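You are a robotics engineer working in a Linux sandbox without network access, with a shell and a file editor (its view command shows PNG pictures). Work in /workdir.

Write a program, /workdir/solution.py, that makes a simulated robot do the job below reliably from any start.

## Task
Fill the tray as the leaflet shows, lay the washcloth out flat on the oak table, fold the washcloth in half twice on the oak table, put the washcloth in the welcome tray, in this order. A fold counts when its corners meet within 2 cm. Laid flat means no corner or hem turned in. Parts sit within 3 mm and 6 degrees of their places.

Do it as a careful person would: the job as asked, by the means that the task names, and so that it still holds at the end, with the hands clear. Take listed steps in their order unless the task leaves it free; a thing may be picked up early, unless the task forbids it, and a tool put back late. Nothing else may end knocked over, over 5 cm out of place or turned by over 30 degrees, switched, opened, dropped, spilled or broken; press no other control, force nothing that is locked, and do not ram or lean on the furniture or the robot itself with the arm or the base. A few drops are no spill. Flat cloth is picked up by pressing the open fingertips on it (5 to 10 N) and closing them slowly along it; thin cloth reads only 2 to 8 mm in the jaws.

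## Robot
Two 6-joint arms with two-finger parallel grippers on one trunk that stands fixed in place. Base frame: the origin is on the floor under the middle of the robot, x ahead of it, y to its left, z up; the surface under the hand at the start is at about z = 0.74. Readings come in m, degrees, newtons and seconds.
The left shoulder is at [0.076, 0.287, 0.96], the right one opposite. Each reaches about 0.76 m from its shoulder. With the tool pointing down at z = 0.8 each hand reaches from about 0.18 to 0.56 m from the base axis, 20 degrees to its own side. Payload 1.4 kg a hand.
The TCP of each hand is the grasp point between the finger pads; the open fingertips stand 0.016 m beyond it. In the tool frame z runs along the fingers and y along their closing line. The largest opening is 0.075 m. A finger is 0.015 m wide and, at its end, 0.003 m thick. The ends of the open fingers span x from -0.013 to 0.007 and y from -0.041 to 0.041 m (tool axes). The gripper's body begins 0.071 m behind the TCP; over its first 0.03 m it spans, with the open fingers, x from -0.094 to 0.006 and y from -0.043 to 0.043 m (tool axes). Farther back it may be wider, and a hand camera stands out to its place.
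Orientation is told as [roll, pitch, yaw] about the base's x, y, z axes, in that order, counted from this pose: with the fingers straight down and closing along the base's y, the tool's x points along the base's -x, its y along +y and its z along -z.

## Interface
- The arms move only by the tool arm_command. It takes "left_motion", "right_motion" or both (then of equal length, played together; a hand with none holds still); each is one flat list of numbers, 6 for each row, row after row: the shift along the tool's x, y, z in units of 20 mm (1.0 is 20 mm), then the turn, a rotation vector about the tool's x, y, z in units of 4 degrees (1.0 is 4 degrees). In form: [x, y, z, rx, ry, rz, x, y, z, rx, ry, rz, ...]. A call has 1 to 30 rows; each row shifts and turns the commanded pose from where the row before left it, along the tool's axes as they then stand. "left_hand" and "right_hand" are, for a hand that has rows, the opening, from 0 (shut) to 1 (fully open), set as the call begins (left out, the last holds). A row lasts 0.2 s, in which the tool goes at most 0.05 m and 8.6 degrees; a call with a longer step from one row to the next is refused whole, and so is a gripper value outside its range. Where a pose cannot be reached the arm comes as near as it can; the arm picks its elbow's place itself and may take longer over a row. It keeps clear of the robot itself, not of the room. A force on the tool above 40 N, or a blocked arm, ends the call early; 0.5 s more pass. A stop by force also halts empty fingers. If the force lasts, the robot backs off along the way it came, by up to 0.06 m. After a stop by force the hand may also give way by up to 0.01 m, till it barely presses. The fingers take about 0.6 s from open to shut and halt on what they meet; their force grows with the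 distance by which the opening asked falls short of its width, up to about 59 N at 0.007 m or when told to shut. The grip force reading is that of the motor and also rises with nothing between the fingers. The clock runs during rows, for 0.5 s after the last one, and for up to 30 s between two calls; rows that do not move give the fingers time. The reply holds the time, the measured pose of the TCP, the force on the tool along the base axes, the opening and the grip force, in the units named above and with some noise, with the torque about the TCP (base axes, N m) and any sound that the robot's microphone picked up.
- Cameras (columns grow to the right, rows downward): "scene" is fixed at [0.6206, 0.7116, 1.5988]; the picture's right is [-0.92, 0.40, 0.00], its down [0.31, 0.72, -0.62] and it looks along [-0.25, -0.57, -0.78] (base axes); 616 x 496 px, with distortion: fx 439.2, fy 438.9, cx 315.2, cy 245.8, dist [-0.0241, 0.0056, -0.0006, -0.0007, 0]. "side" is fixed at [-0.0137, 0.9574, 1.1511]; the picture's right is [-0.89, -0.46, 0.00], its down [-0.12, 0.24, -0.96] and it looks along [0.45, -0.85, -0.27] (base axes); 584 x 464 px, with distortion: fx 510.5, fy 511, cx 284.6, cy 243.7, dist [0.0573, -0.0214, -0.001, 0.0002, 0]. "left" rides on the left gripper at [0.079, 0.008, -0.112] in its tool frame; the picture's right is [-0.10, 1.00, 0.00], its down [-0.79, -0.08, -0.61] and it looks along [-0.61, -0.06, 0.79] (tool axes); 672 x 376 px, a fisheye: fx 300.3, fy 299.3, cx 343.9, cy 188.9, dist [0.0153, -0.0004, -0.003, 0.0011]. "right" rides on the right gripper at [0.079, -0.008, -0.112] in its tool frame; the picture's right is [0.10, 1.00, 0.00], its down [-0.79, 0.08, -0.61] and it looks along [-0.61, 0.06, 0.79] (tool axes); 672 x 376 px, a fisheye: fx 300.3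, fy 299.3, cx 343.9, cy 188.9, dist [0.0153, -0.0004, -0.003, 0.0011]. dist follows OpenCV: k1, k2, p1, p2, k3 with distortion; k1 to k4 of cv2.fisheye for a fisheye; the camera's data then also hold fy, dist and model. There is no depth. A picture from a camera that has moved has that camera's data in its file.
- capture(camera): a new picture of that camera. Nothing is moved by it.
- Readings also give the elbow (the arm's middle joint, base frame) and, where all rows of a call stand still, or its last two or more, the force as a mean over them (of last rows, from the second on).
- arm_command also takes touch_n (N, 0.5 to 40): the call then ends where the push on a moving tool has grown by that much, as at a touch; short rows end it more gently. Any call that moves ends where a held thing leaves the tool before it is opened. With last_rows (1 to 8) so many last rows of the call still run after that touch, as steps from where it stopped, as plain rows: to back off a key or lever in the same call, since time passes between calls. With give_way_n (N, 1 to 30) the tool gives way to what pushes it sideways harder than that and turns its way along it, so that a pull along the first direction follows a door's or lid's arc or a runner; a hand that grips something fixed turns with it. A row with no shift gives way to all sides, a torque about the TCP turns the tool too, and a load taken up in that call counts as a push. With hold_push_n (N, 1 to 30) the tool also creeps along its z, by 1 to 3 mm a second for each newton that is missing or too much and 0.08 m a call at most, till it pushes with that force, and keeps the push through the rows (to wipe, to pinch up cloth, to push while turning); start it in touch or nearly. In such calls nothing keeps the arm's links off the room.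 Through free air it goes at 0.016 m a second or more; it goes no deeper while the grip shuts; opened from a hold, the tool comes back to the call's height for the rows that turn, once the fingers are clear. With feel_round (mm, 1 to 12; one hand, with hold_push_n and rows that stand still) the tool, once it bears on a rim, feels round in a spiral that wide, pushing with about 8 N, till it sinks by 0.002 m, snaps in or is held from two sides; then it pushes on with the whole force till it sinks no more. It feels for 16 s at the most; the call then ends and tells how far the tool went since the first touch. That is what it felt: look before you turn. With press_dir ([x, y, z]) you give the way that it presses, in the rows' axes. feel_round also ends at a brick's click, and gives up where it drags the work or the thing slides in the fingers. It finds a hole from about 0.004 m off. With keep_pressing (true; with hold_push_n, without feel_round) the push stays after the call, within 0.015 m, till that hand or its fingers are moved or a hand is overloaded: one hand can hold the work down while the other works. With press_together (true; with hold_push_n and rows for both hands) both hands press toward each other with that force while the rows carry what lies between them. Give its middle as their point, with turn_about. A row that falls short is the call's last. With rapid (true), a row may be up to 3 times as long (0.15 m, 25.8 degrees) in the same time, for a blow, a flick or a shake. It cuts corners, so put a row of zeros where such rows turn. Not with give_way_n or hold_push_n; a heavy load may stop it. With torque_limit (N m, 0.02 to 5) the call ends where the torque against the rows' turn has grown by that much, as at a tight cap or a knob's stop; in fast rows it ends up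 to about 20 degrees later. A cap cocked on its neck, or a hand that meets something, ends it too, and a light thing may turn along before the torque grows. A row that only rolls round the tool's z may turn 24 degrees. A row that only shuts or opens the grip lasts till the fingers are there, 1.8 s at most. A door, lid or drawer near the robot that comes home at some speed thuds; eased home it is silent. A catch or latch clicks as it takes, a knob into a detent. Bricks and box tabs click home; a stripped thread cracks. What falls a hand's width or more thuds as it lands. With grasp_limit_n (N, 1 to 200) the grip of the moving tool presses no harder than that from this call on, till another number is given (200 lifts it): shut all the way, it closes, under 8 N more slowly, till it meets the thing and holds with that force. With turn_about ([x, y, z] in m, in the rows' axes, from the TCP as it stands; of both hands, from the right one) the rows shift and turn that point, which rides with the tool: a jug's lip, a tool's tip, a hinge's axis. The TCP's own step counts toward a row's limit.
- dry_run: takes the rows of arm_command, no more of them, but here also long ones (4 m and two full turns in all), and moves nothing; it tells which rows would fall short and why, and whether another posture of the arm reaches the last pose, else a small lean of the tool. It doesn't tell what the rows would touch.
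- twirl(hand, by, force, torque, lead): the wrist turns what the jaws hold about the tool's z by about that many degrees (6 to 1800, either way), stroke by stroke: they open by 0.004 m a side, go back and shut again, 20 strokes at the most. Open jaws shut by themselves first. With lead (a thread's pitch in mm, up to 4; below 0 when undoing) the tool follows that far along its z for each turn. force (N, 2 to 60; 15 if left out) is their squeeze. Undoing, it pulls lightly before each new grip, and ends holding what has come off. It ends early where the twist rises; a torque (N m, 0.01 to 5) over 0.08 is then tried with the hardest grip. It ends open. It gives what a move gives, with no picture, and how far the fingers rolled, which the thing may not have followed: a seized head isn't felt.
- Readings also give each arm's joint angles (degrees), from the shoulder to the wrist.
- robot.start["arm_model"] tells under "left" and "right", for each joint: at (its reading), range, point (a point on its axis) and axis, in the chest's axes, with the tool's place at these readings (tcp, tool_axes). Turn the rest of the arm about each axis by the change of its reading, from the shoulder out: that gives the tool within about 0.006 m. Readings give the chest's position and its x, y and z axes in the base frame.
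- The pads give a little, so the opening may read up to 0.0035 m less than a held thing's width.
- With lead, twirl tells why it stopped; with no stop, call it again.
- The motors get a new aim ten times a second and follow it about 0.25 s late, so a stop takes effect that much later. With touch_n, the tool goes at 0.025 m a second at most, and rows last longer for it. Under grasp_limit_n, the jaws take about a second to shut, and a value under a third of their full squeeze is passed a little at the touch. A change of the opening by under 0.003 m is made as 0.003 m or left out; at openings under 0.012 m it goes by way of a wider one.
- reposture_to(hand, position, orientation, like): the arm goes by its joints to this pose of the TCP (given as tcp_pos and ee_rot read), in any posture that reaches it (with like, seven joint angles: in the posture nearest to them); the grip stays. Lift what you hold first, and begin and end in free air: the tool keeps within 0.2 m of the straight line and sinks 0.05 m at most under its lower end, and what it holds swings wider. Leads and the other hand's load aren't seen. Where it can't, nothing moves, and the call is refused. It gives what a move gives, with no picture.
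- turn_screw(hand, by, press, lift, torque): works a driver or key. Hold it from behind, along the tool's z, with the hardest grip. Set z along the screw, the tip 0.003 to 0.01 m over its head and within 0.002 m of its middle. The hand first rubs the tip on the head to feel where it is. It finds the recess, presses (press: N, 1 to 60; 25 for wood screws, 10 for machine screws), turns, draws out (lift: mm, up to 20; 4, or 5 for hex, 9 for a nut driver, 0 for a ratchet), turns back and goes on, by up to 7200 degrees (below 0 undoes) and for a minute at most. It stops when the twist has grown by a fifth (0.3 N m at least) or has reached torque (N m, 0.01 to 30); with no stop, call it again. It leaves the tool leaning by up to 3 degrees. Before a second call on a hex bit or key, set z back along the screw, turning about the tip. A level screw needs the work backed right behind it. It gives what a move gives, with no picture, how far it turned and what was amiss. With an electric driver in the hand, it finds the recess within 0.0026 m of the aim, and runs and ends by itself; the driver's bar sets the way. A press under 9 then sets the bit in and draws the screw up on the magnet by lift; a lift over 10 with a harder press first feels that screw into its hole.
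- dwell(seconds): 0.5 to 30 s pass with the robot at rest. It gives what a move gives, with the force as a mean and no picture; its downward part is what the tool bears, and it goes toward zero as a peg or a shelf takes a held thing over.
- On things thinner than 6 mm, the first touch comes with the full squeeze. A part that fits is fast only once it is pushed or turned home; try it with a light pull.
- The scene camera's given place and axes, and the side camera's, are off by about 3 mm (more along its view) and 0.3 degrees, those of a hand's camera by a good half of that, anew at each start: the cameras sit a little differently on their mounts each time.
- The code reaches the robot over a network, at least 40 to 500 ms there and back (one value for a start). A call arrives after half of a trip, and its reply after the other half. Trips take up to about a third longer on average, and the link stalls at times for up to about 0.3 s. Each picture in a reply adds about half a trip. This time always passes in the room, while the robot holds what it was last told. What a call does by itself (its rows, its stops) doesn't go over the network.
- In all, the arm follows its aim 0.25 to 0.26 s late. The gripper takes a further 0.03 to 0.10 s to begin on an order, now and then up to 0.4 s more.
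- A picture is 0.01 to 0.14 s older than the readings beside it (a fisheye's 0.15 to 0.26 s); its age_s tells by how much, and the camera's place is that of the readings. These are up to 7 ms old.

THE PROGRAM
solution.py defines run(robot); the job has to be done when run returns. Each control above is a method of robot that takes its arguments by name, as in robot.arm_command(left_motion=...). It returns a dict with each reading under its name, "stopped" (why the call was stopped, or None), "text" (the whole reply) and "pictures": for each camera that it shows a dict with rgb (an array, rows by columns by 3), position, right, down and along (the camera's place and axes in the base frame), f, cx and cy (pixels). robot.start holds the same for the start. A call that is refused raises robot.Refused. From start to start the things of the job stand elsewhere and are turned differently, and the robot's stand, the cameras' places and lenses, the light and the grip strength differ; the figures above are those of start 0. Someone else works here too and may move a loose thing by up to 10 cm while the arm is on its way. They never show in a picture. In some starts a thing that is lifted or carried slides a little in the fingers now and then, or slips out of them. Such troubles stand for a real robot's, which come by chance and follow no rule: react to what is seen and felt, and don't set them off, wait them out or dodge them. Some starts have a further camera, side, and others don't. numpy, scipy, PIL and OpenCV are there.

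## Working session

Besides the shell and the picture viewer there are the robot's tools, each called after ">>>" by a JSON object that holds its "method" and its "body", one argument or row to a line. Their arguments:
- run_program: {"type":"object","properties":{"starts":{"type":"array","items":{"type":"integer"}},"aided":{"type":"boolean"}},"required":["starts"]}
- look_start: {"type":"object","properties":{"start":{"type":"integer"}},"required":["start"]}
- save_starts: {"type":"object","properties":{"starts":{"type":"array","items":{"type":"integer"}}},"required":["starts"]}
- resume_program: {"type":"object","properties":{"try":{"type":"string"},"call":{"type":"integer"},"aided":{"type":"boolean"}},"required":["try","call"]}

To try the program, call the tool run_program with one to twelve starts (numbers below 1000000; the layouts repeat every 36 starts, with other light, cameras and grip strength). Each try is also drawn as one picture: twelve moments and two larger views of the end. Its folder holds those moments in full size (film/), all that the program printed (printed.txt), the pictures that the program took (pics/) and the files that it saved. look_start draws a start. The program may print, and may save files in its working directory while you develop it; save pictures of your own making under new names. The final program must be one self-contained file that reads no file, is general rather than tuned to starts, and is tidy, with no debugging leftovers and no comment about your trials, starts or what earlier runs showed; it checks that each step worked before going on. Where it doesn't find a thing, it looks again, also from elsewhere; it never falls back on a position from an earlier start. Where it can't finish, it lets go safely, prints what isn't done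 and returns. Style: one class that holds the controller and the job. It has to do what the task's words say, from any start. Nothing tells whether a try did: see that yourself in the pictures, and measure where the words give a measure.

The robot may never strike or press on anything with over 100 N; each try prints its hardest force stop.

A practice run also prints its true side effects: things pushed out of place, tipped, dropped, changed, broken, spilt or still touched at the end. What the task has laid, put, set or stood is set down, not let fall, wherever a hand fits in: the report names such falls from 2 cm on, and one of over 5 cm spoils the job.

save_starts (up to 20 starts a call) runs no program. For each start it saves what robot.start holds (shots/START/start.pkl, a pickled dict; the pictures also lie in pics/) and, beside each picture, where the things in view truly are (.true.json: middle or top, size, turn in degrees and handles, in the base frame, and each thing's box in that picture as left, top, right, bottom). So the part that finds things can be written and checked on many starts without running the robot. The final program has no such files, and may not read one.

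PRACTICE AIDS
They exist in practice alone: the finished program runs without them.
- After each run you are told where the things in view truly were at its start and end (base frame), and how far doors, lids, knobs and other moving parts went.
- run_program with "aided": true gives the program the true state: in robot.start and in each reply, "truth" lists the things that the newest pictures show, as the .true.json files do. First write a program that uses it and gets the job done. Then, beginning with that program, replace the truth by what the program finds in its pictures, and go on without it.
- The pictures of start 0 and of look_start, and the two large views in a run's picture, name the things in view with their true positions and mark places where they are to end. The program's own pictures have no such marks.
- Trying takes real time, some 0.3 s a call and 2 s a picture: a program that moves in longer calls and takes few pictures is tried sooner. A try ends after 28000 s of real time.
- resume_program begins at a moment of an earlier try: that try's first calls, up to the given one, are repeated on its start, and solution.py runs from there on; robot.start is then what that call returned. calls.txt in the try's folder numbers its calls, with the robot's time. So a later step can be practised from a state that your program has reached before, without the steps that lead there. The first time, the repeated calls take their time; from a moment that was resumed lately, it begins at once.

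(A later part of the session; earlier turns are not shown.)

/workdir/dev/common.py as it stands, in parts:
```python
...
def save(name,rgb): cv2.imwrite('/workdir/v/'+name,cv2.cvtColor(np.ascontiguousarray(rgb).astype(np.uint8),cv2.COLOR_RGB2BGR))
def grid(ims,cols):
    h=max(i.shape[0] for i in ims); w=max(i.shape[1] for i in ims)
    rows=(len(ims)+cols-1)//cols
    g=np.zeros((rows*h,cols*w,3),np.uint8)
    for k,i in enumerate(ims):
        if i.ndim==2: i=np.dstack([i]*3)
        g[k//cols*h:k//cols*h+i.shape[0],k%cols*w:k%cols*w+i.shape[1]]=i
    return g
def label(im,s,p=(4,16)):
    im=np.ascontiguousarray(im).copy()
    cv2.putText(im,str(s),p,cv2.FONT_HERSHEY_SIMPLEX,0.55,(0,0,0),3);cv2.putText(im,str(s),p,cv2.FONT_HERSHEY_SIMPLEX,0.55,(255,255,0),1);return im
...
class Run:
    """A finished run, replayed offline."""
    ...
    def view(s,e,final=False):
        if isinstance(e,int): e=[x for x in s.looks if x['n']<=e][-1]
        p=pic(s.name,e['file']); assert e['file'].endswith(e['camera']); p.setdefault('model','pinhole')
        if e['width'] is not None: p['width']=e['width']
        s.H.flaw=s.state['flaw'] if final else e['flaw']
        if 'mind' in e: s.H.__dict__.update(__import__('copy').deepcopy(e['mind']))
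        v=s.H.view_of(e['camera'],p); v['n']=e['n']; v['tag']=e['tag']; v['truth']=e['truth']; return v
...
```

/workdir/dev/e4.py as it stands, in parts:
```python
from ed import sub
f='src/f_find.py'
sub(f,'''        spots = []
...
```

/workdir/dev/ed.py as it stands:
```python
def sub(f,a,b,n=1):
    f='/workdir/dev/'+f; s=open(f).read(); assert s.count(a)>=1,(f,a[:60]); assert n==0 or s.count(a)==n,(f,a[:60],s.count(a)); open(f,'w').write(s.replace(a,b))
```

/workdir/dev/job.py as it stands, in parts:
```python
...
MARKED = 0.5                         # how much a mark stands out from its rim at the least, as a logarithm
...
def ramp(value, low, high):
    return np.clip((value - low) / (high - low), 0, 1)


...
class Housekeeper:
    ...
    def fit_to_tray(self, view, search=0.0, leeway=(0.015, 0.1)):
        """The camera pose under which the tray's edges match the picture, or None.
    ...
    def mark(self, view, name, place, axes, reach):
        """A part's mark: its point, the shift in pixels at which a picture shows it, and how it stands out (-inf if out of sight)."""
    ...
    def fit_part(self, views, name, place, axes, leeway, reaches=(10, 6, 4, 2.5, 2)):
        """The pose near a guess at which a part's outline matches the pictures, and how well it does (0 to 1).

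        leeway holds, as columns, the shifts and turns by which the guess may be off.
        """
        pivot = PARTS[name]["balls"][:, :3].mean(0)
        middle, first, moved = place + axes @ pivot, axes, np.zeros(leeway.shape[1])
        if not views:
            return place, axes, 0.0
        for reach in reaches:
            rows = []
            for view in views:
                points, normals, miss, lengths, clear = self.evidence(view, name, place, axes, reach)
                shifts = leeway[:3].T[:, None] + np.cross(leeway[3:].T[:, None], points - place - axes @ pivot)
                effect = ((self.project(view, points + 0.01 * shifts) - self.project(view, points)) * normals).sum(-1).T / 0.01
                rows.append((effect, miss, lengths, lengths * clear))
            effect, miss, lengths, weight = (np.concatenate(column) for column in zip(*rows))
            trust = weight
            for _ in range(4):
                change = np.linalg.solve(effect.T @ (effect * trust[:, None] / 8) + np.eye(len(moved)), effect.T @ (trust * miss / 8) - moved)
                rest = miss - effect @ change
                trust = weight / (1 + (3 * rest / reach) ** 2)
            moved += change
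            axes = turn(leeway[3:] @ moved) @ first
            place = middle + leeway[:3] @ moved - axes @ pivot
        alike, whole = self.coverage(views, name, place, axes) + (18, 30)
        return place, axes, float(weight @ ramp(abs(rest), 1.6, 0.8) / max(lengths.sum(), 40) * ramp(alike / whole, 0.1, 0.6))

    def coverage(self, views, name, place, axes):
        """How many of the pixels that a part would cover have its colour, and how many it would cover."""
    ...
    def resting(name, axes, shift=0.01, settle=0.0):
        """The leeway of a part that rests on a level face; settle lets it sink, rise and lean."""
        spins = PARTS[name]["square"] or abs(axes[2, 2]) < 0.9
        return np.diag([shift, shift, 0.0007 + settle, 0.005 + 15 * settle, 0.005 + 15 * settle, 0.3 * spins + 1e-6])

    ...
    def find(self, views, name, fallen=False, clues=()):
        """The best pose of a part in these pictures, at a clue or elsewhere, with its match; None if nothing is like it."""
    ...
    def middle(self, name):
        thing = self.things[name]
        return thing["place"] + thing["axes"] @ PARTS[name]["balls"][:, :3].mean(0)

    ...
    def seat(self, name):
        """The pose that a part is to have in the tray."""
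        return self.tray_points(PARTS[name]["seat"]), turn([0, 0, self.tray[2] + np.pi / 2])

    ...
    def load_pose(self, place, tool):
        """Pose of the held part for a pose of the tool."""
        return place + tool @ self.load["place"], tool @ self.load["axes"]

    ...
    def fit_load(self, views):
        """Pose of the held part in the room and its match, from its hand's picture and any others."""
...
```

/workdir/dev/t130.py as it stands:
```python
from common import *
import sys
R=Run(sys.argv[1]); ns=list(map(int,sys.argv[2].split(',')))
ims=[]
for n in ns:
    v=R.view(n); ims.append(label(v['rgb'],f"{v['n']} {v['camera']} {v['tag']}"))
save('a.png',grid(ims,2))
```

View /workdir/v/a.png

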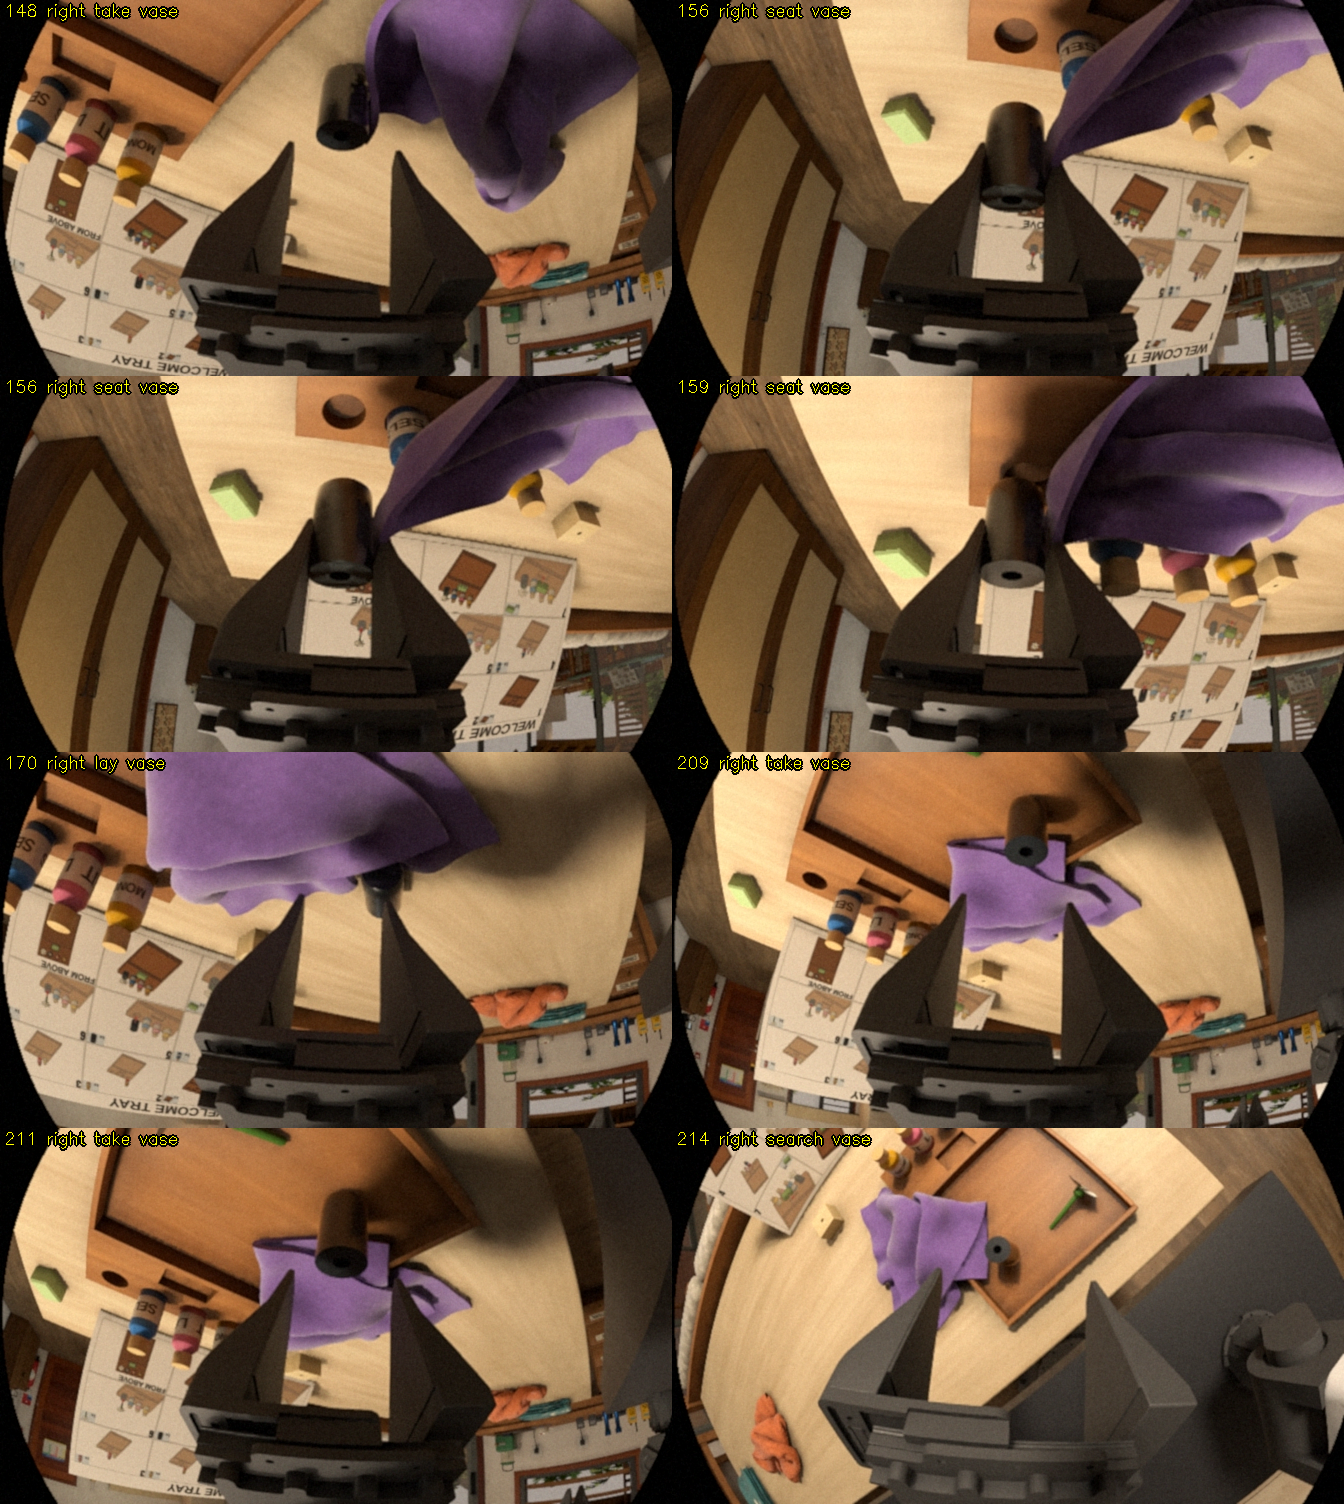

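```bash
cd /workdir/dev; sed -n 1,250p src/h_cloth.py
```

```text
    # ------------------------------------------------------------------ seeing the cloth

    def footprint(self, views, middle, half, height=0.004):
        """The cloth's outline near a spot, counterclockwise in even steps, and where the pictures cut it off; None if it is not there."""
        grid = self.level_grid(np.subtract(middle[:2], half), np.add(middle[:2], half), TABLE + height, STEP)
        votes, seen = np.zeros((2,) + grid.shape[:2])
        for view in views:
            pixels = self.project(view, grid)
            weight = self.clear(view, pixels) * unit(view["place"] - grid)[..., 2] ** 16
            votes += weight * self.sample(self.likeness(view, "cloth"), pixels)
            seen += weight
        mask = ndimage.gaussian_filter(votes / (seen + 1e-12), 0.6) > 0.5
        contours = cv2.findContours(np.uint8(ndimage.binary_closing(mask, iterations=2) | mask), cv2.RETR_EXTERNAL, cv2.CHAIN_APPROX_NONE)[0]
        contour = max(contours, key=cv2.contourArea, default=None)
        if contour is None or cv2.contourArea(contour) * STEP ** 2 < 0.001:
            return None, None
        j, i = contour[:, 0].T
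        points = np.c_[ndimage.gaussian_filter1d(grid[i, j], 1, axis=0, mode="wrap"), ~ndimage.binary_erosion(seen > 1e-9, iterations=2)[i, j]]
        points = points if enclosed(points) > 0 else points[::-1]
        run = np.cumsum(size((points - np.roll(points, 1, 0))[:, :2]))
        points = self.resample(np.arange(0, run[-1], STEP), run, points, period=run[-1])
        return points[:, :3], points[:, 3] > 0

    def see_cloth(self, about, height=0.004):
        """The whole outline of the cloth, from as many pictures as it takes, beginning with these points."""
        views, places = [], [self.patch(self.site + [x, y, 0], 0.17) for x, y in ((0, 0), (0, 0.22), (0, -0.25), (0.2, 0))]
        for _ in range(8):
            views.append(self.observe(HANDS, about, 0.34, 0, views, 0.2))
            views = [view for view in views if view is not None]
            outline, cut = self.footprint(views, self.site, 0.55, height)
            if outline is not None and not cut.any():
                self.cloth_views = views
                return outline
            if outline is not None:
                about = np.r_[self.patch(outline[cut][cut.sum() // 2], 0.06), outline[cut][::10]]
            elif places:
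                about = places.pop(0)
        raise RuntimeError("the washcloth is not to be seen")

    @staticmethod
    def tips(outline, cut=None):
        """The corners of an outline: index, point, angle and inward heading."""
        count = round(0.022 / STEP)
        before, after = (heading((np.roll(outline, shift, 0) - outline).T) for shift in (count, -count))
        angle = (before - after) % 360
        sharpest = (angle == ndimage.minimum_filter1d(angle, count + 1, mode="wrap")) & (angle < 140)
        if cut is not None:
            sharpest &= ~ndimage.maximum_filter1d(cut, count + 1, mode="wrap")
        return [dict(index=k, point=outline[k], angle=angle[k], inward=after[k] + angle[k] / 2) for k in np.flatnonzero(sharpest)]

    @staticmethod
    def between(outline, one, two):
        """The stretch of an outline from one corner to another."""
        return np.roll(outline, -one["index"], 0)[:(two["index"] - one["index"]) % len(outline) + 1]

    def hems(self, outline):
        """Pairs of corners, with how unlike the ends of one whole hem they look."""
        pairs = []
        for one, two in itertools.permutations(self.tips(outline), 2):
            arc = self.between(outline, one, two)
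            if size(arc[-1] - arc[0]) > 0.1:
                courses = np.unwrap(heading((arc[10:] - arc[:-10]).T), period=360)
                dents = np.clip(-np.diff(courses[::8]), 0, None).sum()
                blunt = sum(max(tip["angle"] - 95, 0) / 20 + max(70 - tip["angle"], 0) / 60 for tip in (one, two))
                doubled = sum(size((tip["point"] - point)[:2]) < 0.05 for tip in (one, two) for point in self.doubled)
                pairs.append((abs(len(arc) * STEP - CLOTH) / 0.04 + dents / 50 + np.ptp(courses) / 100 + blunt + 1.5 * doubled, one, two))
        return sorted(pairs, key=lambda pair: pair[0])

    def square(self, outline):
        """The corners of a cloth that lies open, from the near left one on counterclockwise, and how far it is from flat."""
        tips = [tip for tip in self.tips(outline) if tip["angle"] < 115]
        if len(tips) != 4:
            return None, np.inf
        faults = [(1 - enclosed(outline) / CLOTH ** 2) * CLOTH]
        for one, two in zip(tips, tips[1:] + tips[:1]):
            arc = self.between(outline, one, two)
            faults += [CLOTH - size(arc[-1] - arc[0]), 1.3 * abs((arc - arc[0]) @ np.cross(UP, unit(arc[-1] - arc[0]))).max()]
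        corners = np.array([tip["point"] - 0.002 * toward(tip["inward"]) for tip in tips])
        return np.roll(corners, -(corners[:, 0] - corners[:, 1]).argmin(), 0), max(faults)

    def tip_again(self, view, known):
        """The point at which to pinch a corner, from a closer picture; the corner may stand up from the table."""
        tips = []
        for height in (0.006, 0.022, 0.04):
            outline, cut = self.footprint([view], known["point"], 0.09, height)
            tips += [(size((tip["point"] - known["point"])[:2]) + abs(wrap(tip["inward"] - known["inward"])) / 3000 + height / 3, tip)
                     for tip in ([] if outline is None else self.tips(outline, cut))]
        _, tip = min(tips + [(0.06, known)], key=lambda pair: pair[0])
        point = tip["point"] + 0.022 * toward(tip["inward"])
        if tip is known and self.sample(self.likeness(view, "cloth"), self.project(view, point[None]))[0] < 0.5:
            raise RuntimeError("the washcloth's corner is not where it was")
        self.say("tip again", tip is not known, (tip["point"] - known["point"]) * 1000)
        return point

    def box(self, outline):
        """Middle, forward and leftward directions and half sizes of the rectangle round an outline."""
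        middle, _, angle = cv2.minAreaRect(np.float32(outline[:, :2]))
        ahead = toward(wrap(angle, 90))
        left = np.cross(UP, ahead)
        return spot(middle, TABLE), ahead, left, np.ptp(outline @ ahead) / 2, np.ptp(outline @ left) / 2

    def hem(self, view, point, out, reach=0.035):
        """How far beyond a point the cloth ends in a level direction; None if a picture does not show it."""
        offsets = np.arange(-reach, reach, 0.001)
        lines = point + offsets[:, None, None] * out + np.linspace(-0.008, 0.008, 5)[:, None] * np.cross(UP, out)
        pixels = self.project(view, lines)
        like, free = self.sample(self.likeness(view, "cloth"), pixels) > 0.5, self.clear(view, pixels)
        ends = ndimage.binary_erosion(free, np.ones((5, 1)))[:-1] & like[:-1] & ~like[1:]
        found = [offsets[np.flatnonzero(column)[-1]] + 0.0005 for column in ends.T if column.any()]
        return np.median(found) if len(found) > 2 else None

    def corner(self, view, guess, one, two, reach=0.035):
        """Where a picture shows the corner whose hems face these two ways; None if it does not."""
        for _ in range(2):
            for out, other in ((one, two), (two, one)):
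                beyond = self.hem(view, guess - 0.025 * other, out, reach)
                if beyond is None:
                    return None
                guess = guess + beyond * out
        return guess

    def find_site(self, views):
        """Choose where the cloth is to be spread: beside the tray, just inside the table's near edge."""
        grid = self.level_grid((0.13, self.tray[1] - 0.2), (self.tray[0] - 0.12, self.tray[1] + 0.45), TABLE, STEP)
        rises, seen = np.zeros((2, len(grid) - 2))
        for view in views:
            pixels = self.project(view, grid)
            free = self.clear(view, pixels)
            bright, free = self.sample(self.tints(view), pixels)[..., 2], free[2:] & free[:-2]
            rises += (np.clip(bright[2:] - bright[:-2], -0.3, 0.3) * free).sum(1)
            seen += free.sum(1)
        self.edge = grid[(rises / (seen + 100)).argmax() + 1, 0, 0]
        self.site = np.array([max(self.edge + 0.034, 0.235) + CLOTH / 2, max(self.tray[1] + 0.29, 0.03), TABLE])

    # ------------------------------------------------------------------ handling the cloth

    def pinches(self, hand, point, across, opening, skews=(0,)):
        """Ways to pinch at a spot with the jaws closing about along a heading, the best first."""
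        side, skew, pitch = (np.ravel(axis) for axis in np.meshgrid((90, -90), skews, np.arange(-45, 41, 5)))
        out = heading(point - self.arm[hand]["base"])
        yaws = out + wrap(across + side + skew - out)
        tools = facing(yaws, pitch)
        places = spot(point, self.floor(point) + 0.004) - TIP * tools[..., 2]
        costs = np.max([self.strain(hand, places, tools, np.full(len(yaws), width), ()) for width in (opening, opening / 2, 0)], 0)
        costs += (abs(skew) + abs(pitch + 5)) / 30
        return [dict(hand=hand, point=point, yaw=yaws[k], tool=tools[k], cost=costs[k]) for k in np.argsort(costs)
                if np.isfinite(costs[k]) and point[0] - abs(tools[k, 0, 1]) * opening / 2 > self.edge - 0.002]

    def pair(self, options, opening, apart=0.065):
        """The easiest two of these pinches, one for each hand, in which the hands keep this far apart; None if there are none."""
        best, bodies = {}, []
        for hand in HANDS:
            best[hand] = sorted(options[hand], key=lambda option: option["cost"])[:25]
            if not best[hand]:
                return None
            points, tools = (np.array([option[key] for option in best[hand]]) for key in ("point", "tool"))
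            places = points - TIP * tools[..., 2]
            bodies.append(self.body(hand, np.stack([self.joints_for(hand, places + far * self.retreat(tools), tools) for far in (0, 0.1)], 1), opening))
        gaps = self.apart((bodies[0][0][:, None], bodies[0][1]), bodies[1]).min(-1)
        costs = np.add.outer(*([option["cost"] for option in best[hand]] for hand in HANDS))
        costs += np.where(gaps > apart, 2 * ramp(gaps - apart, 0.025, 0), np.inf)
        choice = np.unravel_index(costs.argmin(), costs.shape)
        return {hand: best[hand][k] for hand, k in zip(HANDS, choice)} if np.isfinite(costs.min()) else None

    def by_tips(self, hand, point, tool, ease=True):
        """The tool pose that brings the fingertips to a point."""
        tool = self.eased(hand, point - TIP * tool[:, 2], tool) if ease else tool
        return point - TIP * tool[:, 2], tool

    @staticmethod
    def fingertips(pose):
        return pose[0] + TIP * pose[1][:, 2]

    def clearance(self, poses, width):
        """Distance between the two arms at tool poses."""
        return self.apart(*(self.body(hand, self.joints_for(hand, *poses[hand]), width) for hand in HANDS))

    def abreast(self, points, tools):
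        """Tool poses that bring both hands' fingertips to points, leaning apart as far as the hands need."""
        hinge = np.cross(UP, unit(points["left"] - points["right"]))
        for lean in np.radians(range(0, 60, 8)):
            poses = {hand: self.by_tips(hand, points[hand], turn(-self.arm[hand]["side"] * lean * hinge) @ tools[hand]) for hand in HANDS}
            if self.clearance(poses, 0.02) > 0.078:
                break
        return poses

    def hover(self, grips, opening):
        """Bring hands over the spots of their pinches, and look."""
        for hand in HANDS:
            if hand not in grips:
                self.park(hand)
        for aside in np.arange(0, 0.07, 0.01):
            poses = {hand: self.clear_pose(hand, grip["point"] - TIP * grip["tool"][:, 2] - [0, aside * self.arm[hand]["side"], 0],
                                           grip["tool"], self.retreat(grip["tool"])) for hand, grip in grips.items()}
            if len(poses) < 2 or self.clearance(poses, JAW) > 0.085:
                break
        for k, (hand, pose) in enumerate(poses.items()):
            with self.at_work(list(poses)[:k]):
                self.travel(hand, self.joints_for(hand, *pose), opening)
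        return {hand: self.look(hand) for hand in grips}

    def haul(self, path, step=0.025, **options):
        """Straight moves with cloth in the jaws, through the poses of one or both hands."""
        why = self.glide({hand: [poses[hand] for poses in path] for hand in path[0]}, step, stray=0.06, **options)
        if why or min(self.width(hand) for hand in path[0]) < 0.001:
            raise RuntimeError(f"the washcloth is no longer held as it was: {why}")

    def press(self, grips, height, force):
        """Press the fingertips on the cloth; returns the tool poses at which they meet it."""
        poses = {hand: self.by_tips(hand, spot(grip["point"], self.floor(grip["point"]) + height), grip["tool"], False) for hand, grip in grips.items()}
        if self.glide({hand: [(place + 0.04 * self.retreat(tool), tool), (place + 0.012 * UP, tool)] for hand, (place, tool) in poses.items()},
                      0.02, stray=0.03):
            raise RuntimeError("the hands cannot get down to the washcloth")
        tracks = {}
        for hand, pose in poses.items():
            q, lag = self.joints_for(hand, *pose), self.solve(hand, *self.aim[hand]) - self.joints(hand)
            down = np.linspace(self.solve(hand, *self.aim[hand]), q + 0.8 * lag, 4)[1:]
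            tracks[hand] = self.within_range(hand, np.r_[down, down[-1] + np.outer((0.5, 1, 1), self.bearing(hand, q, -force * UP) - q)])
        self.play(tracks)
        for _ in range(2):
            lacking = {hand: force - self.now[hand + "_ft_force"][2] for hand in grips}
            if max(lacking.values()) > force / 2:
                self.say("press more", lacking)
                self.play({hand: self.within_range(hand, np.array([self.bearing(hand, self.solve(hand, *self.aim[hand]), -lack * UP)] * 2))
                           for hand, lack in lacking.items() if lack > force / 2})
        return poses

    def pinch(self, grips, height=0.002, least=0.001):
        """Press the open fingertips on the cloth, shut them on at least this thickness and lift a little; returns where they pressed."""
        poses = self.press(grips, height, 7.5)
        spots = {hand: self.fingertips(self.pose(hand)) for hand in grips}
        self.hold_still(list(grips), 2, 0.0, grasp_limit_n=200)
        self.play({hand: self.joints_for(hand, place + np.outer((0, 0.008, 0.016, 0.016), UP), np.array([tool] * 4))
                   for hand, (place, tool) in poses.items()})
        self.say("pinched", [round(self.width(hand) * 1000, 1) for hand in grips])
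        if min(self.width(hand) for hand in grips) < least:
            raise RuntimeError("the fingers have not caught enough of the washcloth")
        return spots

    def let_go(self, hands, opening, sweep=np.zeros(3)):
        """Open the jaws, draw them off the cloth and take the hands up; notes where they leave a corner that is doubled."""
        self.doubled = [self.pose(hand)[0] for hand in hands if self.width(hand) > 0.0062]
        self.hold_still(hands, 1, opening)
        with contextlib.suppress(RuntimeError):
            ends = {hand: self.by_tips(hand, self.fingertips(pose) + sweep, pose[1]) for hand, pose in zip(hands, map(self.goal, hands))}
            self.glide({hand: [end, self.clear_pose(hand, *end)] for hand, end in ends.items()}, 0.015, stray=0.06)
        self.withdraw(hands)

    def abandon_cloth(self):
```

```bash
cd /workdir/dev; cat src/d_plan.py src/e_reach.py src/i_job.py
```

```text
    # ------------------------------------------------------------------ keeping clear

    def body(self, hand, q, width):
        """Centres and radii of balls that cover the hand and the arm at these joint readings."""
        place, axes = self.true_pose(hand, q)
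        shoulder, elbow, end, wrist = self.chain(hand, q)[2]
        finger = FINGER + [0, width / 2, 0]
        local = np.concatenate([finger, finger * [1, -1, 1], BALLS[:, :3]])
        points = place[..., None, :] + local @ np.swapaxes(axes, -1, -2)
        links = np.stack([elbow + share * (end - elbow) for share in (0, 0.25, 0.5, 0.75, 1)], -2)
        return np.concatenate([points, links], -2), np.r_[np.zeros(2 * len(finger)), BALLS[:, 3], np.full(5, 0.045)]

    def ground(self, points):
        """Distance from points to the table and the tray."""
        height = points[..., 2] - TABLE
        if self.tray is None:
            return height
        local = self.tray_local(points)
        solid = np.maximum((abs(local[..., :2]) - TRAY_HALF).max(-1), height - TRAY_TOP)
        bay = np.maximum((abs(local[..., :2] - (BAY[0], 0)) - BAY[1:]).max(-1), BAY_FLOOR - height)
        return np.minimum(height, np.maximum(solid, -bay))

    def gap(self, points, skip=()):
        """Distance from points to the things that are known to stand on the table."""
        gaps = np.ones(points.shape[:-1])
        for name, thing in self.things.items():
            for x, y, radius, top in thing["posts"] * (name not in skip):
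                gaps = np.minimum(gaps, np.maximum(np.hypot(points[..., 0] - x, points[..., 1] - y) - radius, points[..., 2] - top))
        return gaps

    def trunk(self, hand, q, points, other):
        """Distance from the points of an arm's body to the robot's plate and pole and to both upper arms, the other in this posture."""
        x, y, z = np.moveaxis(points, -1, 0)
        beyond = np.stack([x, abs(y), z], -1) - PLATE
        gaps = np.minimum(size(np.clip(beyond, 0, None)) + np.minimum(beyond.max(-1), 0), np.hypot(x, y) - 0.01)
        own = self.upper_arm(hand, q, points)
        own[..., -5:] = 1
        return np.minimum(np.minimum(gaps, own), self.upper_arm(OTHER[hand], other, points) - 0.035)

    def upper_arm(self, hand, q, points):
        """Distance from points to an arm's base and upper arm."""
        shoulder, elbow = (joint[..., None, :] for joint in self.chain(hand, q)[2][:2])
        along = np.clip(((points - shoulder) * unit(elbow - shoulder)).sum(-1, keepdims=True), 0, self.arm[hand]["upper"])
        base = self.arm[hand]["base"]
        return np.minimum(size(points - shoulder - along * unit(elbow - shoulder)) - 0.035,
                          np.maximum(size(points[..., :2] - base[:2]) - 0.06, points[..., 2] - base[2] - 0.02))

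    def room(self, hand, q, width=None, skip=(), low=False):
        """Free distance round an arm at these joint readings; below zero where it touches or cannot go.

        Unless low, it has to keep above everything that may stand on the table.
        """
        points, radii = self.body(hand, q, self.width(hand) if width is None else width)
        if low:
            ground = self.ground(points)
            gaps = np.where((radii == 0) & (ground > 0), 1, ground)
        else:
            gaps = points[..., 2] - TABLE - CLUTTER
        gaps = np.minimum(gaps, self.gap(points, skip))
        gaps = np.minimum(gaps, self.backdrop + 0.25 * (points[..., 2] - TABLE) - points[..., 0])
        other = OTHER[hand]
        posture = self.rest(other) if "arm" in skip else self.joints(other)
        room = (np.minimum(gaps, self.trunk(hand, q, points, posture) - GUARD) - radii).min(-1)
        if "arm" not in skip:
            room = np.minimum(room, self.apart((points, radii), self.body(other, posture, self.width(other))) - 0.05)
        for shunned in self.shunned[hand]:
            room = np.minimum(room, np.where(abs(q - shunned)[..., :5].max(-1) < 0.1, -0.001, 1))
        return np.minimum(room, (self.slack(hand, q) - 1.5) / 100)

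    @staticmethod
    def apart(one, other):
        """Least distance between two bodies."""
        coarse = np.r_[1, 9, 16, 24, 30, 32, 36, 38:49]
        spans = size(one[0][..., coarse, None, :] - other[0][..., None, coarse, :])
        return (spans - one[1][coarse, None] - other[1][coarse]).min((-1, -2))

    def route(self, hand, goal, step=0.04, below=0.0, skip=()):
        """A free joint track to a posture, arching over what is in the way; None if there is none."""
        start = self.solve(hand, *self.aim[hand])
        share = np.linspace(0, 1, 41)[:, None]
        arch = np.sin(np.pi * share) ** 0.7
        for rise, fold, swing in itertools.product((0, 0.12, 0.25, 0.4, 0.6), (0, -0.3, 0.3), (0, -0.4)):
            track = start + share * (goal - start) + arch * [swing, -rise, fold, 0, 0, 0]
            room = self.room(hand, track, skip=skip)
            place, axes = self.true_pose(hand, track)
            if below:
                room = np.minimum(room, place[:, 2] - below - TABLE - CLUTTER + 0.01)
            if room[-1] > -0.005 and room.min() >= min(0.02, room[0] - 0.002, room[-1] - 0.002):
                rows = np.r_[0, np.cumsum(self.strides(place, axes, step, min(7.5, 250 * step)) + 1e-6)]
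                return self.resample(np.linspace(0, rows[-1], int(rows[-1]) + 2)[1:], rows, track)
        return None

    def travel(self, hand, goal, grip=None, **options):
        """Take an arm to a posture through free air; the other one makes way unless it is at work."""
        self.anchor(hand)
        track = self.route(hand, goal, **options)
        if track is None and OTHER[hand] not in self.busy:
            self.park(OTHER[hand])
            track = self.route(hand, goal, **options)
        if track is None:
            raise RuntimeError(f"no free way for the {hand} arm")
        if self.play({hand: track}, None if grip is None else {hand: grip}):
            raise RuntimeError(f"the {hand} arm was stopped on its way")

    def rest(self, hand):
        """The posture in which an arm is out of the way."""
        side = self.arm[hand]["side"]
        return self.solve(hand, np.array([0.25, -0.5 * side, 1.02]), facing(-45 * side, -10))

    def park(self, hand):
        """Take an arm out of the way; the other one goes first if it bars the way and is free."""
        for arm in 4 * ([hand] + [OTHER[hand]] * (OTHER[hand] not in self.busy)):
            if np.allclose(self.joints(hand), self.rest(hand), atol=0.1):
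                return
            self.anchor(arm)
            track = self.route(arm, self.rest(arm))
            if track is None or self.play({arm: track}):
                self.step_aside(arm)
        raise RuntimeError(f"the {hand} arm cannot get out of the way")

    def step_aside(self, hand):
        """Take a hand a little up and away from the other one and from the ends of its reach."""
        place, tool = self.goal(hand)
        place = place + [0.015 * np.sign(0.4 - place[0]), -0.03 * self.arm[hand]["side"], 0.015]
        self.move(hand, place, self.eased(hand, place, tool), stray=0.06)

    # ------------------------------------------------------------------ choosing where to look from

    def vantage(self, hand, points, distance, slant, unlike, differ, count=2500):
        """A posture whose camera shows the points from about this far and this many degrees off the vertical.

        unlike holds earlier views to differ from, by a chord of directions. Returns its cost, the posture and the share of the points shown.
        """
        points = np.asarray(points, float).reshape(-1, 3)
        middle, dice = points.mean(0), self.dice
        offset, facing_axes = self.mount[hand]
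        lens = dict(self.robot.start["pictures"][hand], place=np.zeros(3), axes=np.eye(3))
        free = cv2.erode(np.pad(self.free_pixels(hand, JAW).astype(np.uint8), 1), np.ones((25, 25), np.uint8))[1:-1, 1:-1]
        pixels = dice.permutation(np.argwhere(free[::4, ::4]))[:count, ::-1] * 4.0
        out = heading(middle - self.arm[hand]["base"])
        tilt = facing(out, dice.uniform(-60, 25, count), dice.uniform(-35, 35, count))
        axes = tilt @ turn(dice.uniform(-2, 2, count)[:, None] * UP)
        sight = ((axes @ facing_axes) @ self.rays(lens, pixels)[..., None])[..., 0]
        far = dice.uniform(0.85, 1.5, count)
        q = self.joints_for(hand, middle - sight * (distance * far)[:, None] - axes @ offset, axes)
        cost = abs(np.degrees(np.arccos(-sight[:, 2])) - slant) / 40 + abs(np.log(far)) * 1.5
        cost += abs(q - self.joints(hand)).max(1) * 0.1
        for view in unlike:
            cost += np.clip(1 - size(sight - unit(middle - view["place"])) / differ, 0, 1) * differ / 0.6
            if view["camera"] == hand:
                cost += 0.5 * np.clip(1 - abs(q[:, 5] - view["q"][5]), 0, 1)
        usable = self.slack(hand, q) > 4
        if not usable.any():
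            return np.inf, None, 0.0
        q, cost = q[usable], cost[usable]
        place, axes = self.camera_pose(hand, *self.true_pose(hand, q))
        shown = self.sample(free, self.project(dict(lens, place=place[:, None], axes=axes), points)).mean(1)
        cost += 4 * (1 - shown)
        order = np.argsort(cost)[:300]
        line = middle + unit(place[order] - middle)[:, None] * np.arange(0.04, 0.2, 0.015)[:, None]
        blocked = self.gap(line)
        if OTHER[hand] in self.busy:
            balls, radii = self.body(OTHER[hand], self.joints(OTHER[hand]), self.width(OTHER[hand]))
            blocked = np.minimum(blocked, (size(line[..., None, :] - balls) - radii).min(-1))
        cost[order] += 1.5 * ramp(blocked.min(1), 0.015, 0)
        order = order[self.room(hand, q[order], JAW, skip=["arm"] * (OTHER[hand] not in self.busy)) > 0.02]
        order = order[np.argsort(cost[order])]
        return (cost[order[0]], q[order[0]], shown[order[0]]) if len(order) else (np.inf, None, 0.0)

    def observe(self, hands, points, distance, slant=0.0, unlike=(), differ=0.6):
        """Take the better placed of these hands to where its camera shows the points, and look; None if neither can."""
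        for _ in range(3):
            options = {hand: self.vantage(hand, points, distance, slant, unlike, differ) for hand in hands if hand not in self.busy}
            hand = min(options, key=lambda hand: options[hand][0] + 0.2 * (hand != self.last_moved))
            _, q, shown = options[hand]
            if shown < 0.3:
                break
            try:
                if OTHER[hand] not in self.busy:
                    self.park(OTHER[hand])
                self.travel(hand, q, JAW)
                return self.look(hand)
            except RuntimeError:
                self.shunned[hand].append(q)
        return None

    @staticmethod
    def patch(middle, half, z=TABLE):
        """Points that span a level square or rectangle."""
        return spot(middle, z) + np.array(list(itertools.product((-1, 0, 1), (-1, 0, 1), [0]))) * spot(np.ones(2) * half, 0)

    def find_tray(self):
        """Rough pose of the tray, from the first pictures or else from a look round."""
        views = [self.view_of(name, picture) for name, picture in self.robot.start["pictures"].items() if name != "side"]
        self.tray = self.spot_tray(*views)
        for hand, y in (("right", -0.25), ("left", 0.1), ("right", -0.45)):
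            if self.tray is None:
                view = self.observe([hand], self.patch((0.45, y), 0.2), 0.45, 15)
                self.tray = view and self.spot_tray(view)
        if self.tray is None:
            raise RuntimeError("the tray is not to be seen")

    def get_bearings(self):
        """Look at the tray from many postures of each arm, to learn where it is and how the arms err."""
        self.find_tray()
        self.backdrop = self.tray[0] + 0.34
        views = []
        for hand in ("right", "left"):
            fitted = []
            for attempt in range(12):
                outline = self.tray_points([[x, y, TRAY_TOP] for x in (-0.14, 0, 0.14) for y in (-0.1, 0, 0.1)])
                view = self.observe([hand], outline, (0.3, 0.22)[attempt % 2], (20, 35, 10)[attempt % 3], fitted)
                if view is None:
                    continue
                if not self.sightings:
                    rough = self.spot_tray(view)
                    self.tray = self.tray if rough is None else rough
                if self.learn_from(view, 3 if fitted else 7) is not None:
                    self.calibrate()
                    fitted.append(view)
                if len(fitted) == 6:
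                    break
            else:
                raise RuntimeError(f"the {hand} camera cannot make out the tray")
            views += fitted
        return [self.view_of(view["camera"], view) for view in views]

    def eased(self, hand, place, axes, width=0.02, skip=("arm",)):
        """The least tilt of these tool axes with which a hand is comfortable at a place."""
        tilts = np.array([lean * toward(way) for lean in range(0, 76, 5) for way in range(0, 360, 30)])
        options = turn(np.radians(tilts)) @ axes
        q = self.joints_for(hand, np.asarray(place, float), options)
        room = self.room(hand, q, width, skip, low=True)
        cost = size(tilts) + 4 * np.clip(10 - self.slack(hand, q), 0, None) + 15 * ramp(room, 0.015, 0.005) + 1000 * (room < 0.005)
        return options[cost.argmin()]

    def bearing(self, hand, q, force):
        """Joint aims with which the tool, held up at these readings, pushes with this force."""
        tips = [place + TIP * axes[..., 2] for place, axes, *_ in (self.chain(hand, q), self.chain(hand, q + 1e-4 * np.eye(6)))]
        return q + (tips[1] - tips[0]) @ force / 1e-4 / STIFFNESS

    # ------------------------------------------------------------------ the job

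    def see_block(self):
        """The flower block as it now stands; None if it is nowhere to be seen."""
        if "block" in self.things:
            view = self.observe(HANDS, self.patch(self.middle("block"), 0.05), 0.25, 20)
            if view and self.track(view, "block"):
                return self.things["block"]
        with contextlib.suppress(RuntimeError):
            self.search("block")
        return self.things.get("block")

    def move_block(self, places, axes):
        """See to it that the flower block stands on one of these spots, turned as given."""
        for _ in range(self.patience // 2 if len(places) else 0):
            block = self.see_block()
            if block is None:
                break
            turned = min((block["axes"] @ turn(k * np.pi / 2 * UP) for k in range(4)), key=lambda option: size(twist(option @ axes.T)))
            self.note("block", block["place"], turned)
            self.say("block", (block["place"] - places[size(places - block["place"]).argmin()]) * 1000, np.degrees(twist(turned @ axes.T)[2]))
            if size(places - block["place"]).min() < 0.025 and size(twist(turned @ axes.T)) < np.radians(15):
                return
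            plan = self.plan("block", [(place, axes, 0) for place in places])
            if plan is None:
                break
            with self.attempt(self.recover):
                if self.take(plan):
                    self.set_down(plan)
        raise RuntimeError("the flower block is not where it should be")

    def set_block_aside(self):
        """Take the flower block to a free spot by the tray, having noted where it belongs."""
        self.home = self.home or self.things["block"]
        spots = self.tray_points([[0.21, 0.04, 0], [0.21, -0.04, 0], [0.1, -0.165, 0], [0, -0.165, 0], [-0.1, -0.165, 0]])
        self.move_block(spots[self.gap(spots, ["block"]) > 0.045], self.home["axes"])

    def unblock(self, name):
        """Set the flower block aside, once only, if it stands close by a part; False if it does not."""
        if self.home or not self.see_block() or size((self.middle("block") - self.middle(name))[:2]) > 0.09:
            return False
        self.set_block_aside()
        return True

    def clear_site(self):
        """Note where the flower block stands, and set it aside if the cloth needs its place."""
        block = self.see_block()
        self.home = self.home or block
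        if block and block["place"][0] - self.site[0] < CLOTH / 2 + 0.033 and abs(block["place"][1] - self.site[1]) < CLOTH / 2 + 0.06:
            self.set_block_aside()

    def put_block_back(self):
        if self.home:
            self.move_block(self.home["place"][None], self.home["axes"])

    def stand_clear(self):
        for hand in HANDS:
            self.park(hand)

    def work(self):
        """Do the steps in their order; after one that fails, let go, tidy up and tell what is left."""
        steps = [("filling the tray", self.fill_tray), ("making room for the washcloth", self.clear_site),
                 ("flattening and folding the washcloth", self.fold_twice), ("putting it in the tray", self.stow),
                 ("seeing to the flower block", self.put_block_back), ("checking the tray", self.check_tray), ("standing clear", self.stand_clear)]
        for k, (_, step) in enumerate(steps):
            try:
                step()
            except MISHAPS as trouble:
                for remedy in (self.recover if self.load or k < 2 else self.abandon_cloth, self.put_block_back, self.recover, self.stand_clear):
                    with contextlib.suppress(*MISHAPS):
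                        remedy()
                print(f"Stopped, as {trouble}. Not done:", ", ".join(name for name, _ in steps[k:]))
                return
        print("The tray is filled and holds the folded washcloth.")


def run(robot):
    Housekeeper(robot).work()
```

```bash
cd /workdir/dev; python3 t130.py 073_start374 346,349,386,391,397,400,402,406
```

```text
(no output)
```

View /workdir/v/a.png

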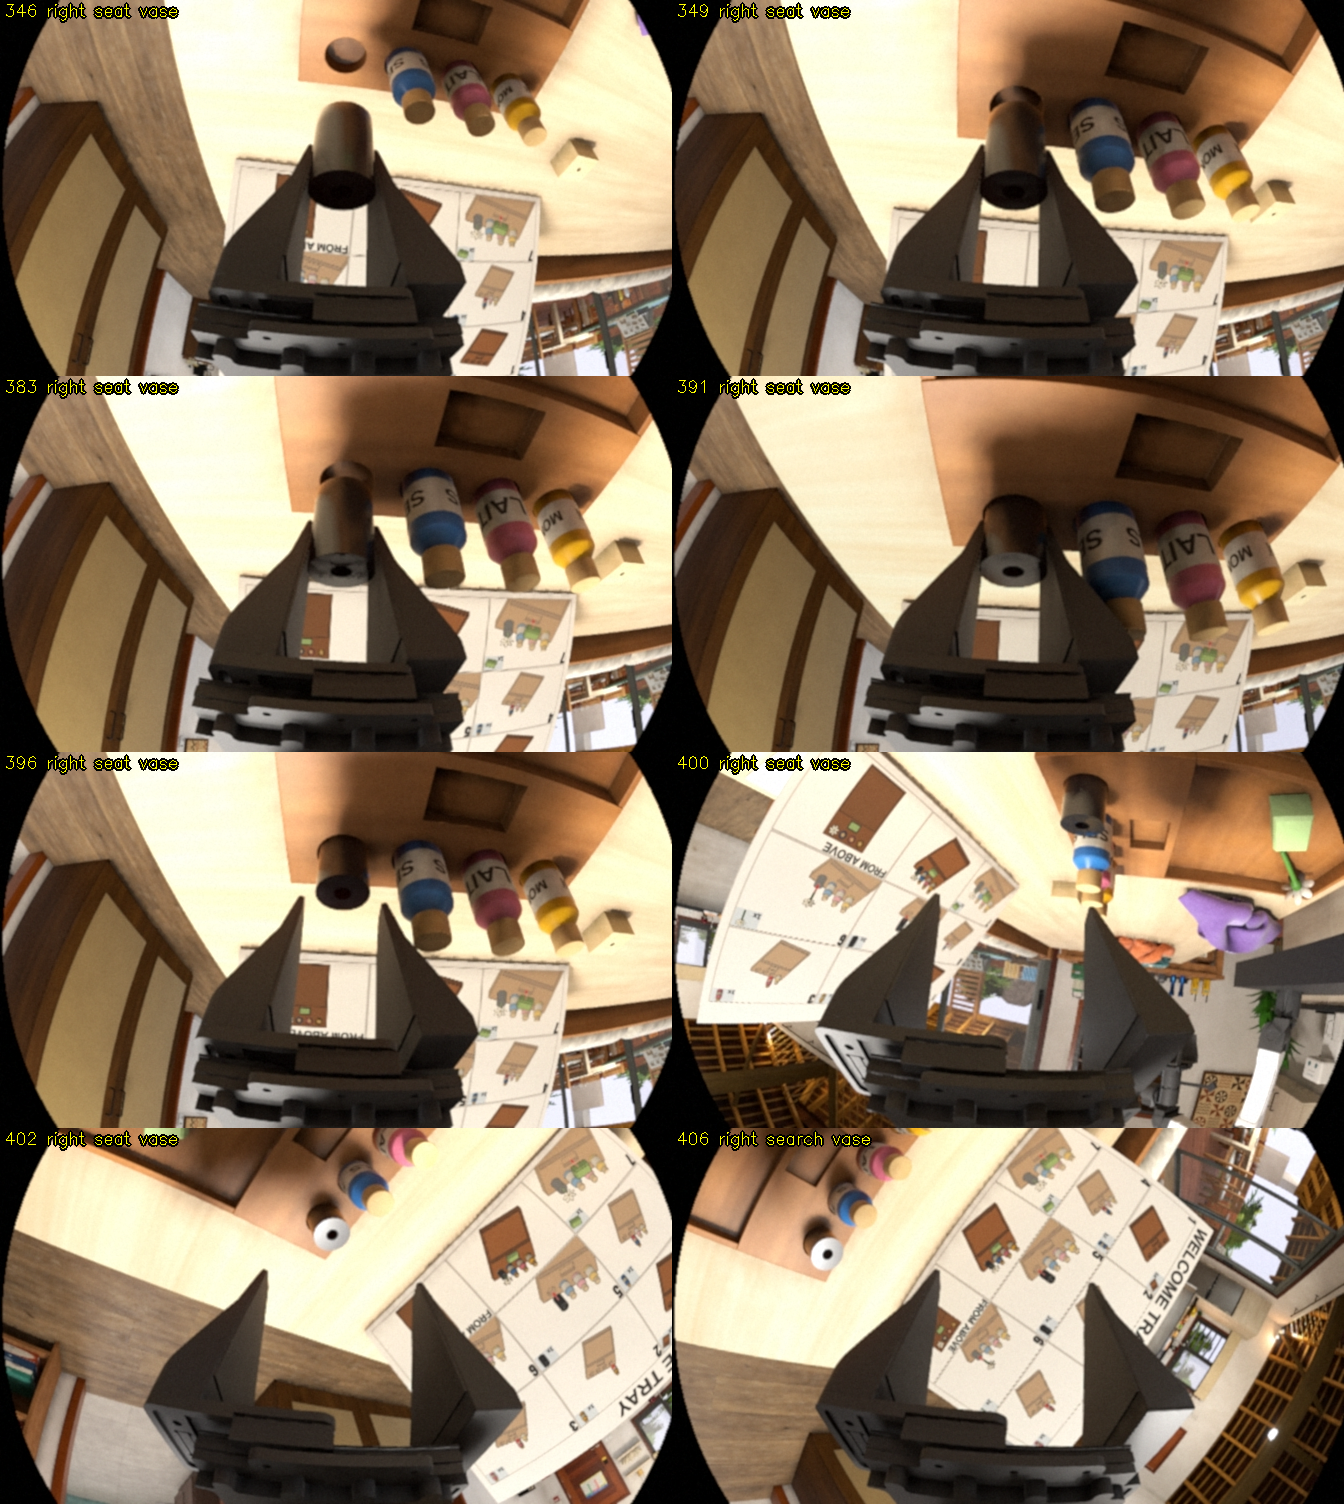

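```bash
cd /workdir/dev; cat > t131.py <<'E'
from common import *
import job as jb, sys
for run,ns in (('073_start374',(346,349,383,391,396,400,402,406)),('073_start373',(209,211,214))):
    R=Run(run); H=R.H
    for n in ns:
        v=R.view(n)
        if H.load and H.load['name']=='vase':
            p,a=H.load_pose(*v['tool']); p,a,m=H.fit_load([v])
        else:
            if 'vase' in H.things: p,a=H.things['vase']['place'],H.things['vase']['axes']
            elif '374' in run: p,a=H.seat('vase')
            if '374' in run and n>396: v=H.fit_to_tray(v,2) or v; p,a=H.seat('vase')
            p,a,m=H.fit_part([v],'vase',p,a,H.resting('vase',a),(12,6,4,2.5,2))
        al,wh=H.coverage([v],'vase',p,a)+(18,30)
        c=jb.ramp(al/wh,.1,.6)
        print(run,n,'match %.2f colour %.2f outline %.2f'%(m,c,m/max(c,1e-3)),'mark',H.mark(v,'vase',p,a,3)[1:])
E
python3 t131.py
```

```text
073_start374 346 match 0.34 colour 0.46 outline 0.73 mark (array([-0.246,  0.657]), np.float32(0.37345624))
073_start374 349 match 0.17 colour 0.23 outline 0.72 mark (array([-0.011,  0.482]), np.float32(0.82312465))
073_start374 383 match 0.50 colour 0.66 outline 0.76 mark (array([ 0.016, -0.362]), np.float32(1.8356757))
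073_start374 391 match 0.36 colour 0.38 outline 0.94 mark (array([0.013, 0.108]), np.float32(2.1290007))
073_start374 396 match 0.00 colour 0.00 outline 0.00 mark (array([0.015, 0.141]), np.float32(1.1093497))
073_start374 400 match 0.42 colour 0.59 outline 0.71 mark (array([-0.352, -0.012]), np.float32(1.1862056))
073_start374 402 match 0.00 colour 0.00 outline 0.00 mark (array([0.236, 0.092]), np.float32(2.0291238))
073_start374 406 match 0.00 colour 0.00 outline 0.00 mark (array([0.221, 0.004]), np.float32(1.7239354))
073_start373 209 match 0.33 colour 0.46 outline 0.71 mark (array([-0.327,  0.051]), np.float32(1.5905014))
073_start373 211 match 0.16 colour 0.23 outline 0.67 mark (array([-0.211, -0.21 ]), np.float32(0.626915))
073_start373 214 match 0.84 colour 1.00 outline 0.84 mark (array([ 0.115, -0.073]), np.float32(1.5157856))
```

```bash
cd /workdir/dev; cp -r src src_ctx18a; python3 - <<'E'
from ed import sub
sub('src/f_find.py','''        alike, whole = self.coverage(views, name, place, axes) + (18, 30)
        return place, axes, float(weight @ ramp(abs(rest), 1.6, 0.8) / max(lengths.sum(), 40) * ramp(alike / whole, 0.1, 0.6))
''','''        return place, axes, float(weight @ ramp(abs(rest), 1.6, 0.8) / max(lengths.sum(), 40) * self.resemblance(views, name, place, axes))

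    def resemblance(self, views, name, place, axes):
        """How far the face of a part at a pose looks as it should; the vase mirrors what is round it, so its bore counts too."""
        alike, whole = self.coverage(views, name, place, axes) + (18, 30)
        bores = [self.mark(view, name, place, axes, 2)[2] for view in views if name == "vase"]
        return max(ramp(alike / whole, 0.1, 0.6), 0.7 * ramp(max(bores, default=0), 0.2, 1.4 * MARKED))
''')
E
python3 build.py >/dev/null; python3 t131.py | cut -c1-40; cat > t132.py <<'E'
from common import *
import job as jb, sys
R=Run('073_start373'); H=R.H
es=[e for e in R.looks if 212<e['n']<240]
vs=[R.view(e) for e in es]
T=es[0]['truth'] 
print([ (e['n'],e['camera']) for e in es])
clue=np.array(R.view(211) and H.middle('vase'))
H.things.pop('vase',None)
for k in range(1,7):
    f=H.find(vs[:k],'vase',True,[clue]); print(k,f[0],f[1][2,2],f[2],clue)
save('a.png',grid([label(v['rgb'],v['n']) for v in vs[:6]],2))
E
python3 t132.py
```

```text
073_start374 346 match 0.34 colour 0.46 
073_start374 349 match 0.51 colour 0.23 
073_start374 383 match 0.53 colour 0.66 
073_start374 391 match 0.66 colour 0.38 
073_start374 396 match 0.60 colour 0.00 
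073_start374 400 match 0.50 colour 0.59 
073_start374 402 match 0.57 colour 0.00 
073_start374 406 match 0.47 colour 0.00 
073_start373 209 match 0.50 colour 0.46 
073_start373 211 match 0.40 colour 0.23 
073_start373 214 match 0.84 colour 1.00 
[(214, 'right'), (216, 'right'), (218, 'right'), (220, 'right'), (223, 'left'), (225, 'left'), (227, 'left'), (230, 'right'), (233, 'left'), (235, 'left'), (238, 'right')]
1 [ 0.307 -0.171  0.746] 0.999999482836554 0.8407735779858009 [ 0.301 -0.172  0.769]
2 [ 0.305 -0.175  0.746] 0.9999992222468065 0.7385769620196259 [ 0.301 -0.172  0.769]
3 [ 0.304 -0.175  0.745] 0.9999978835000134 0.7062074539825166 [ 0.301 -0.172  0.769]
4 [ 0.304 -0.175  0.745] 0.9999989404589882 0.7157623351593433 [ 0.301 -0.172  0.769]
5 [ 0.303 -0.175  0.746] 0.9999931791540709 0.641313604929114 [ 0.301 -0.172  0.769]
6 [ 0.303 -0.175  0.746] 0.9999943817682165 0.621178076933458 [ 0.301 -0.172  0.769]
```

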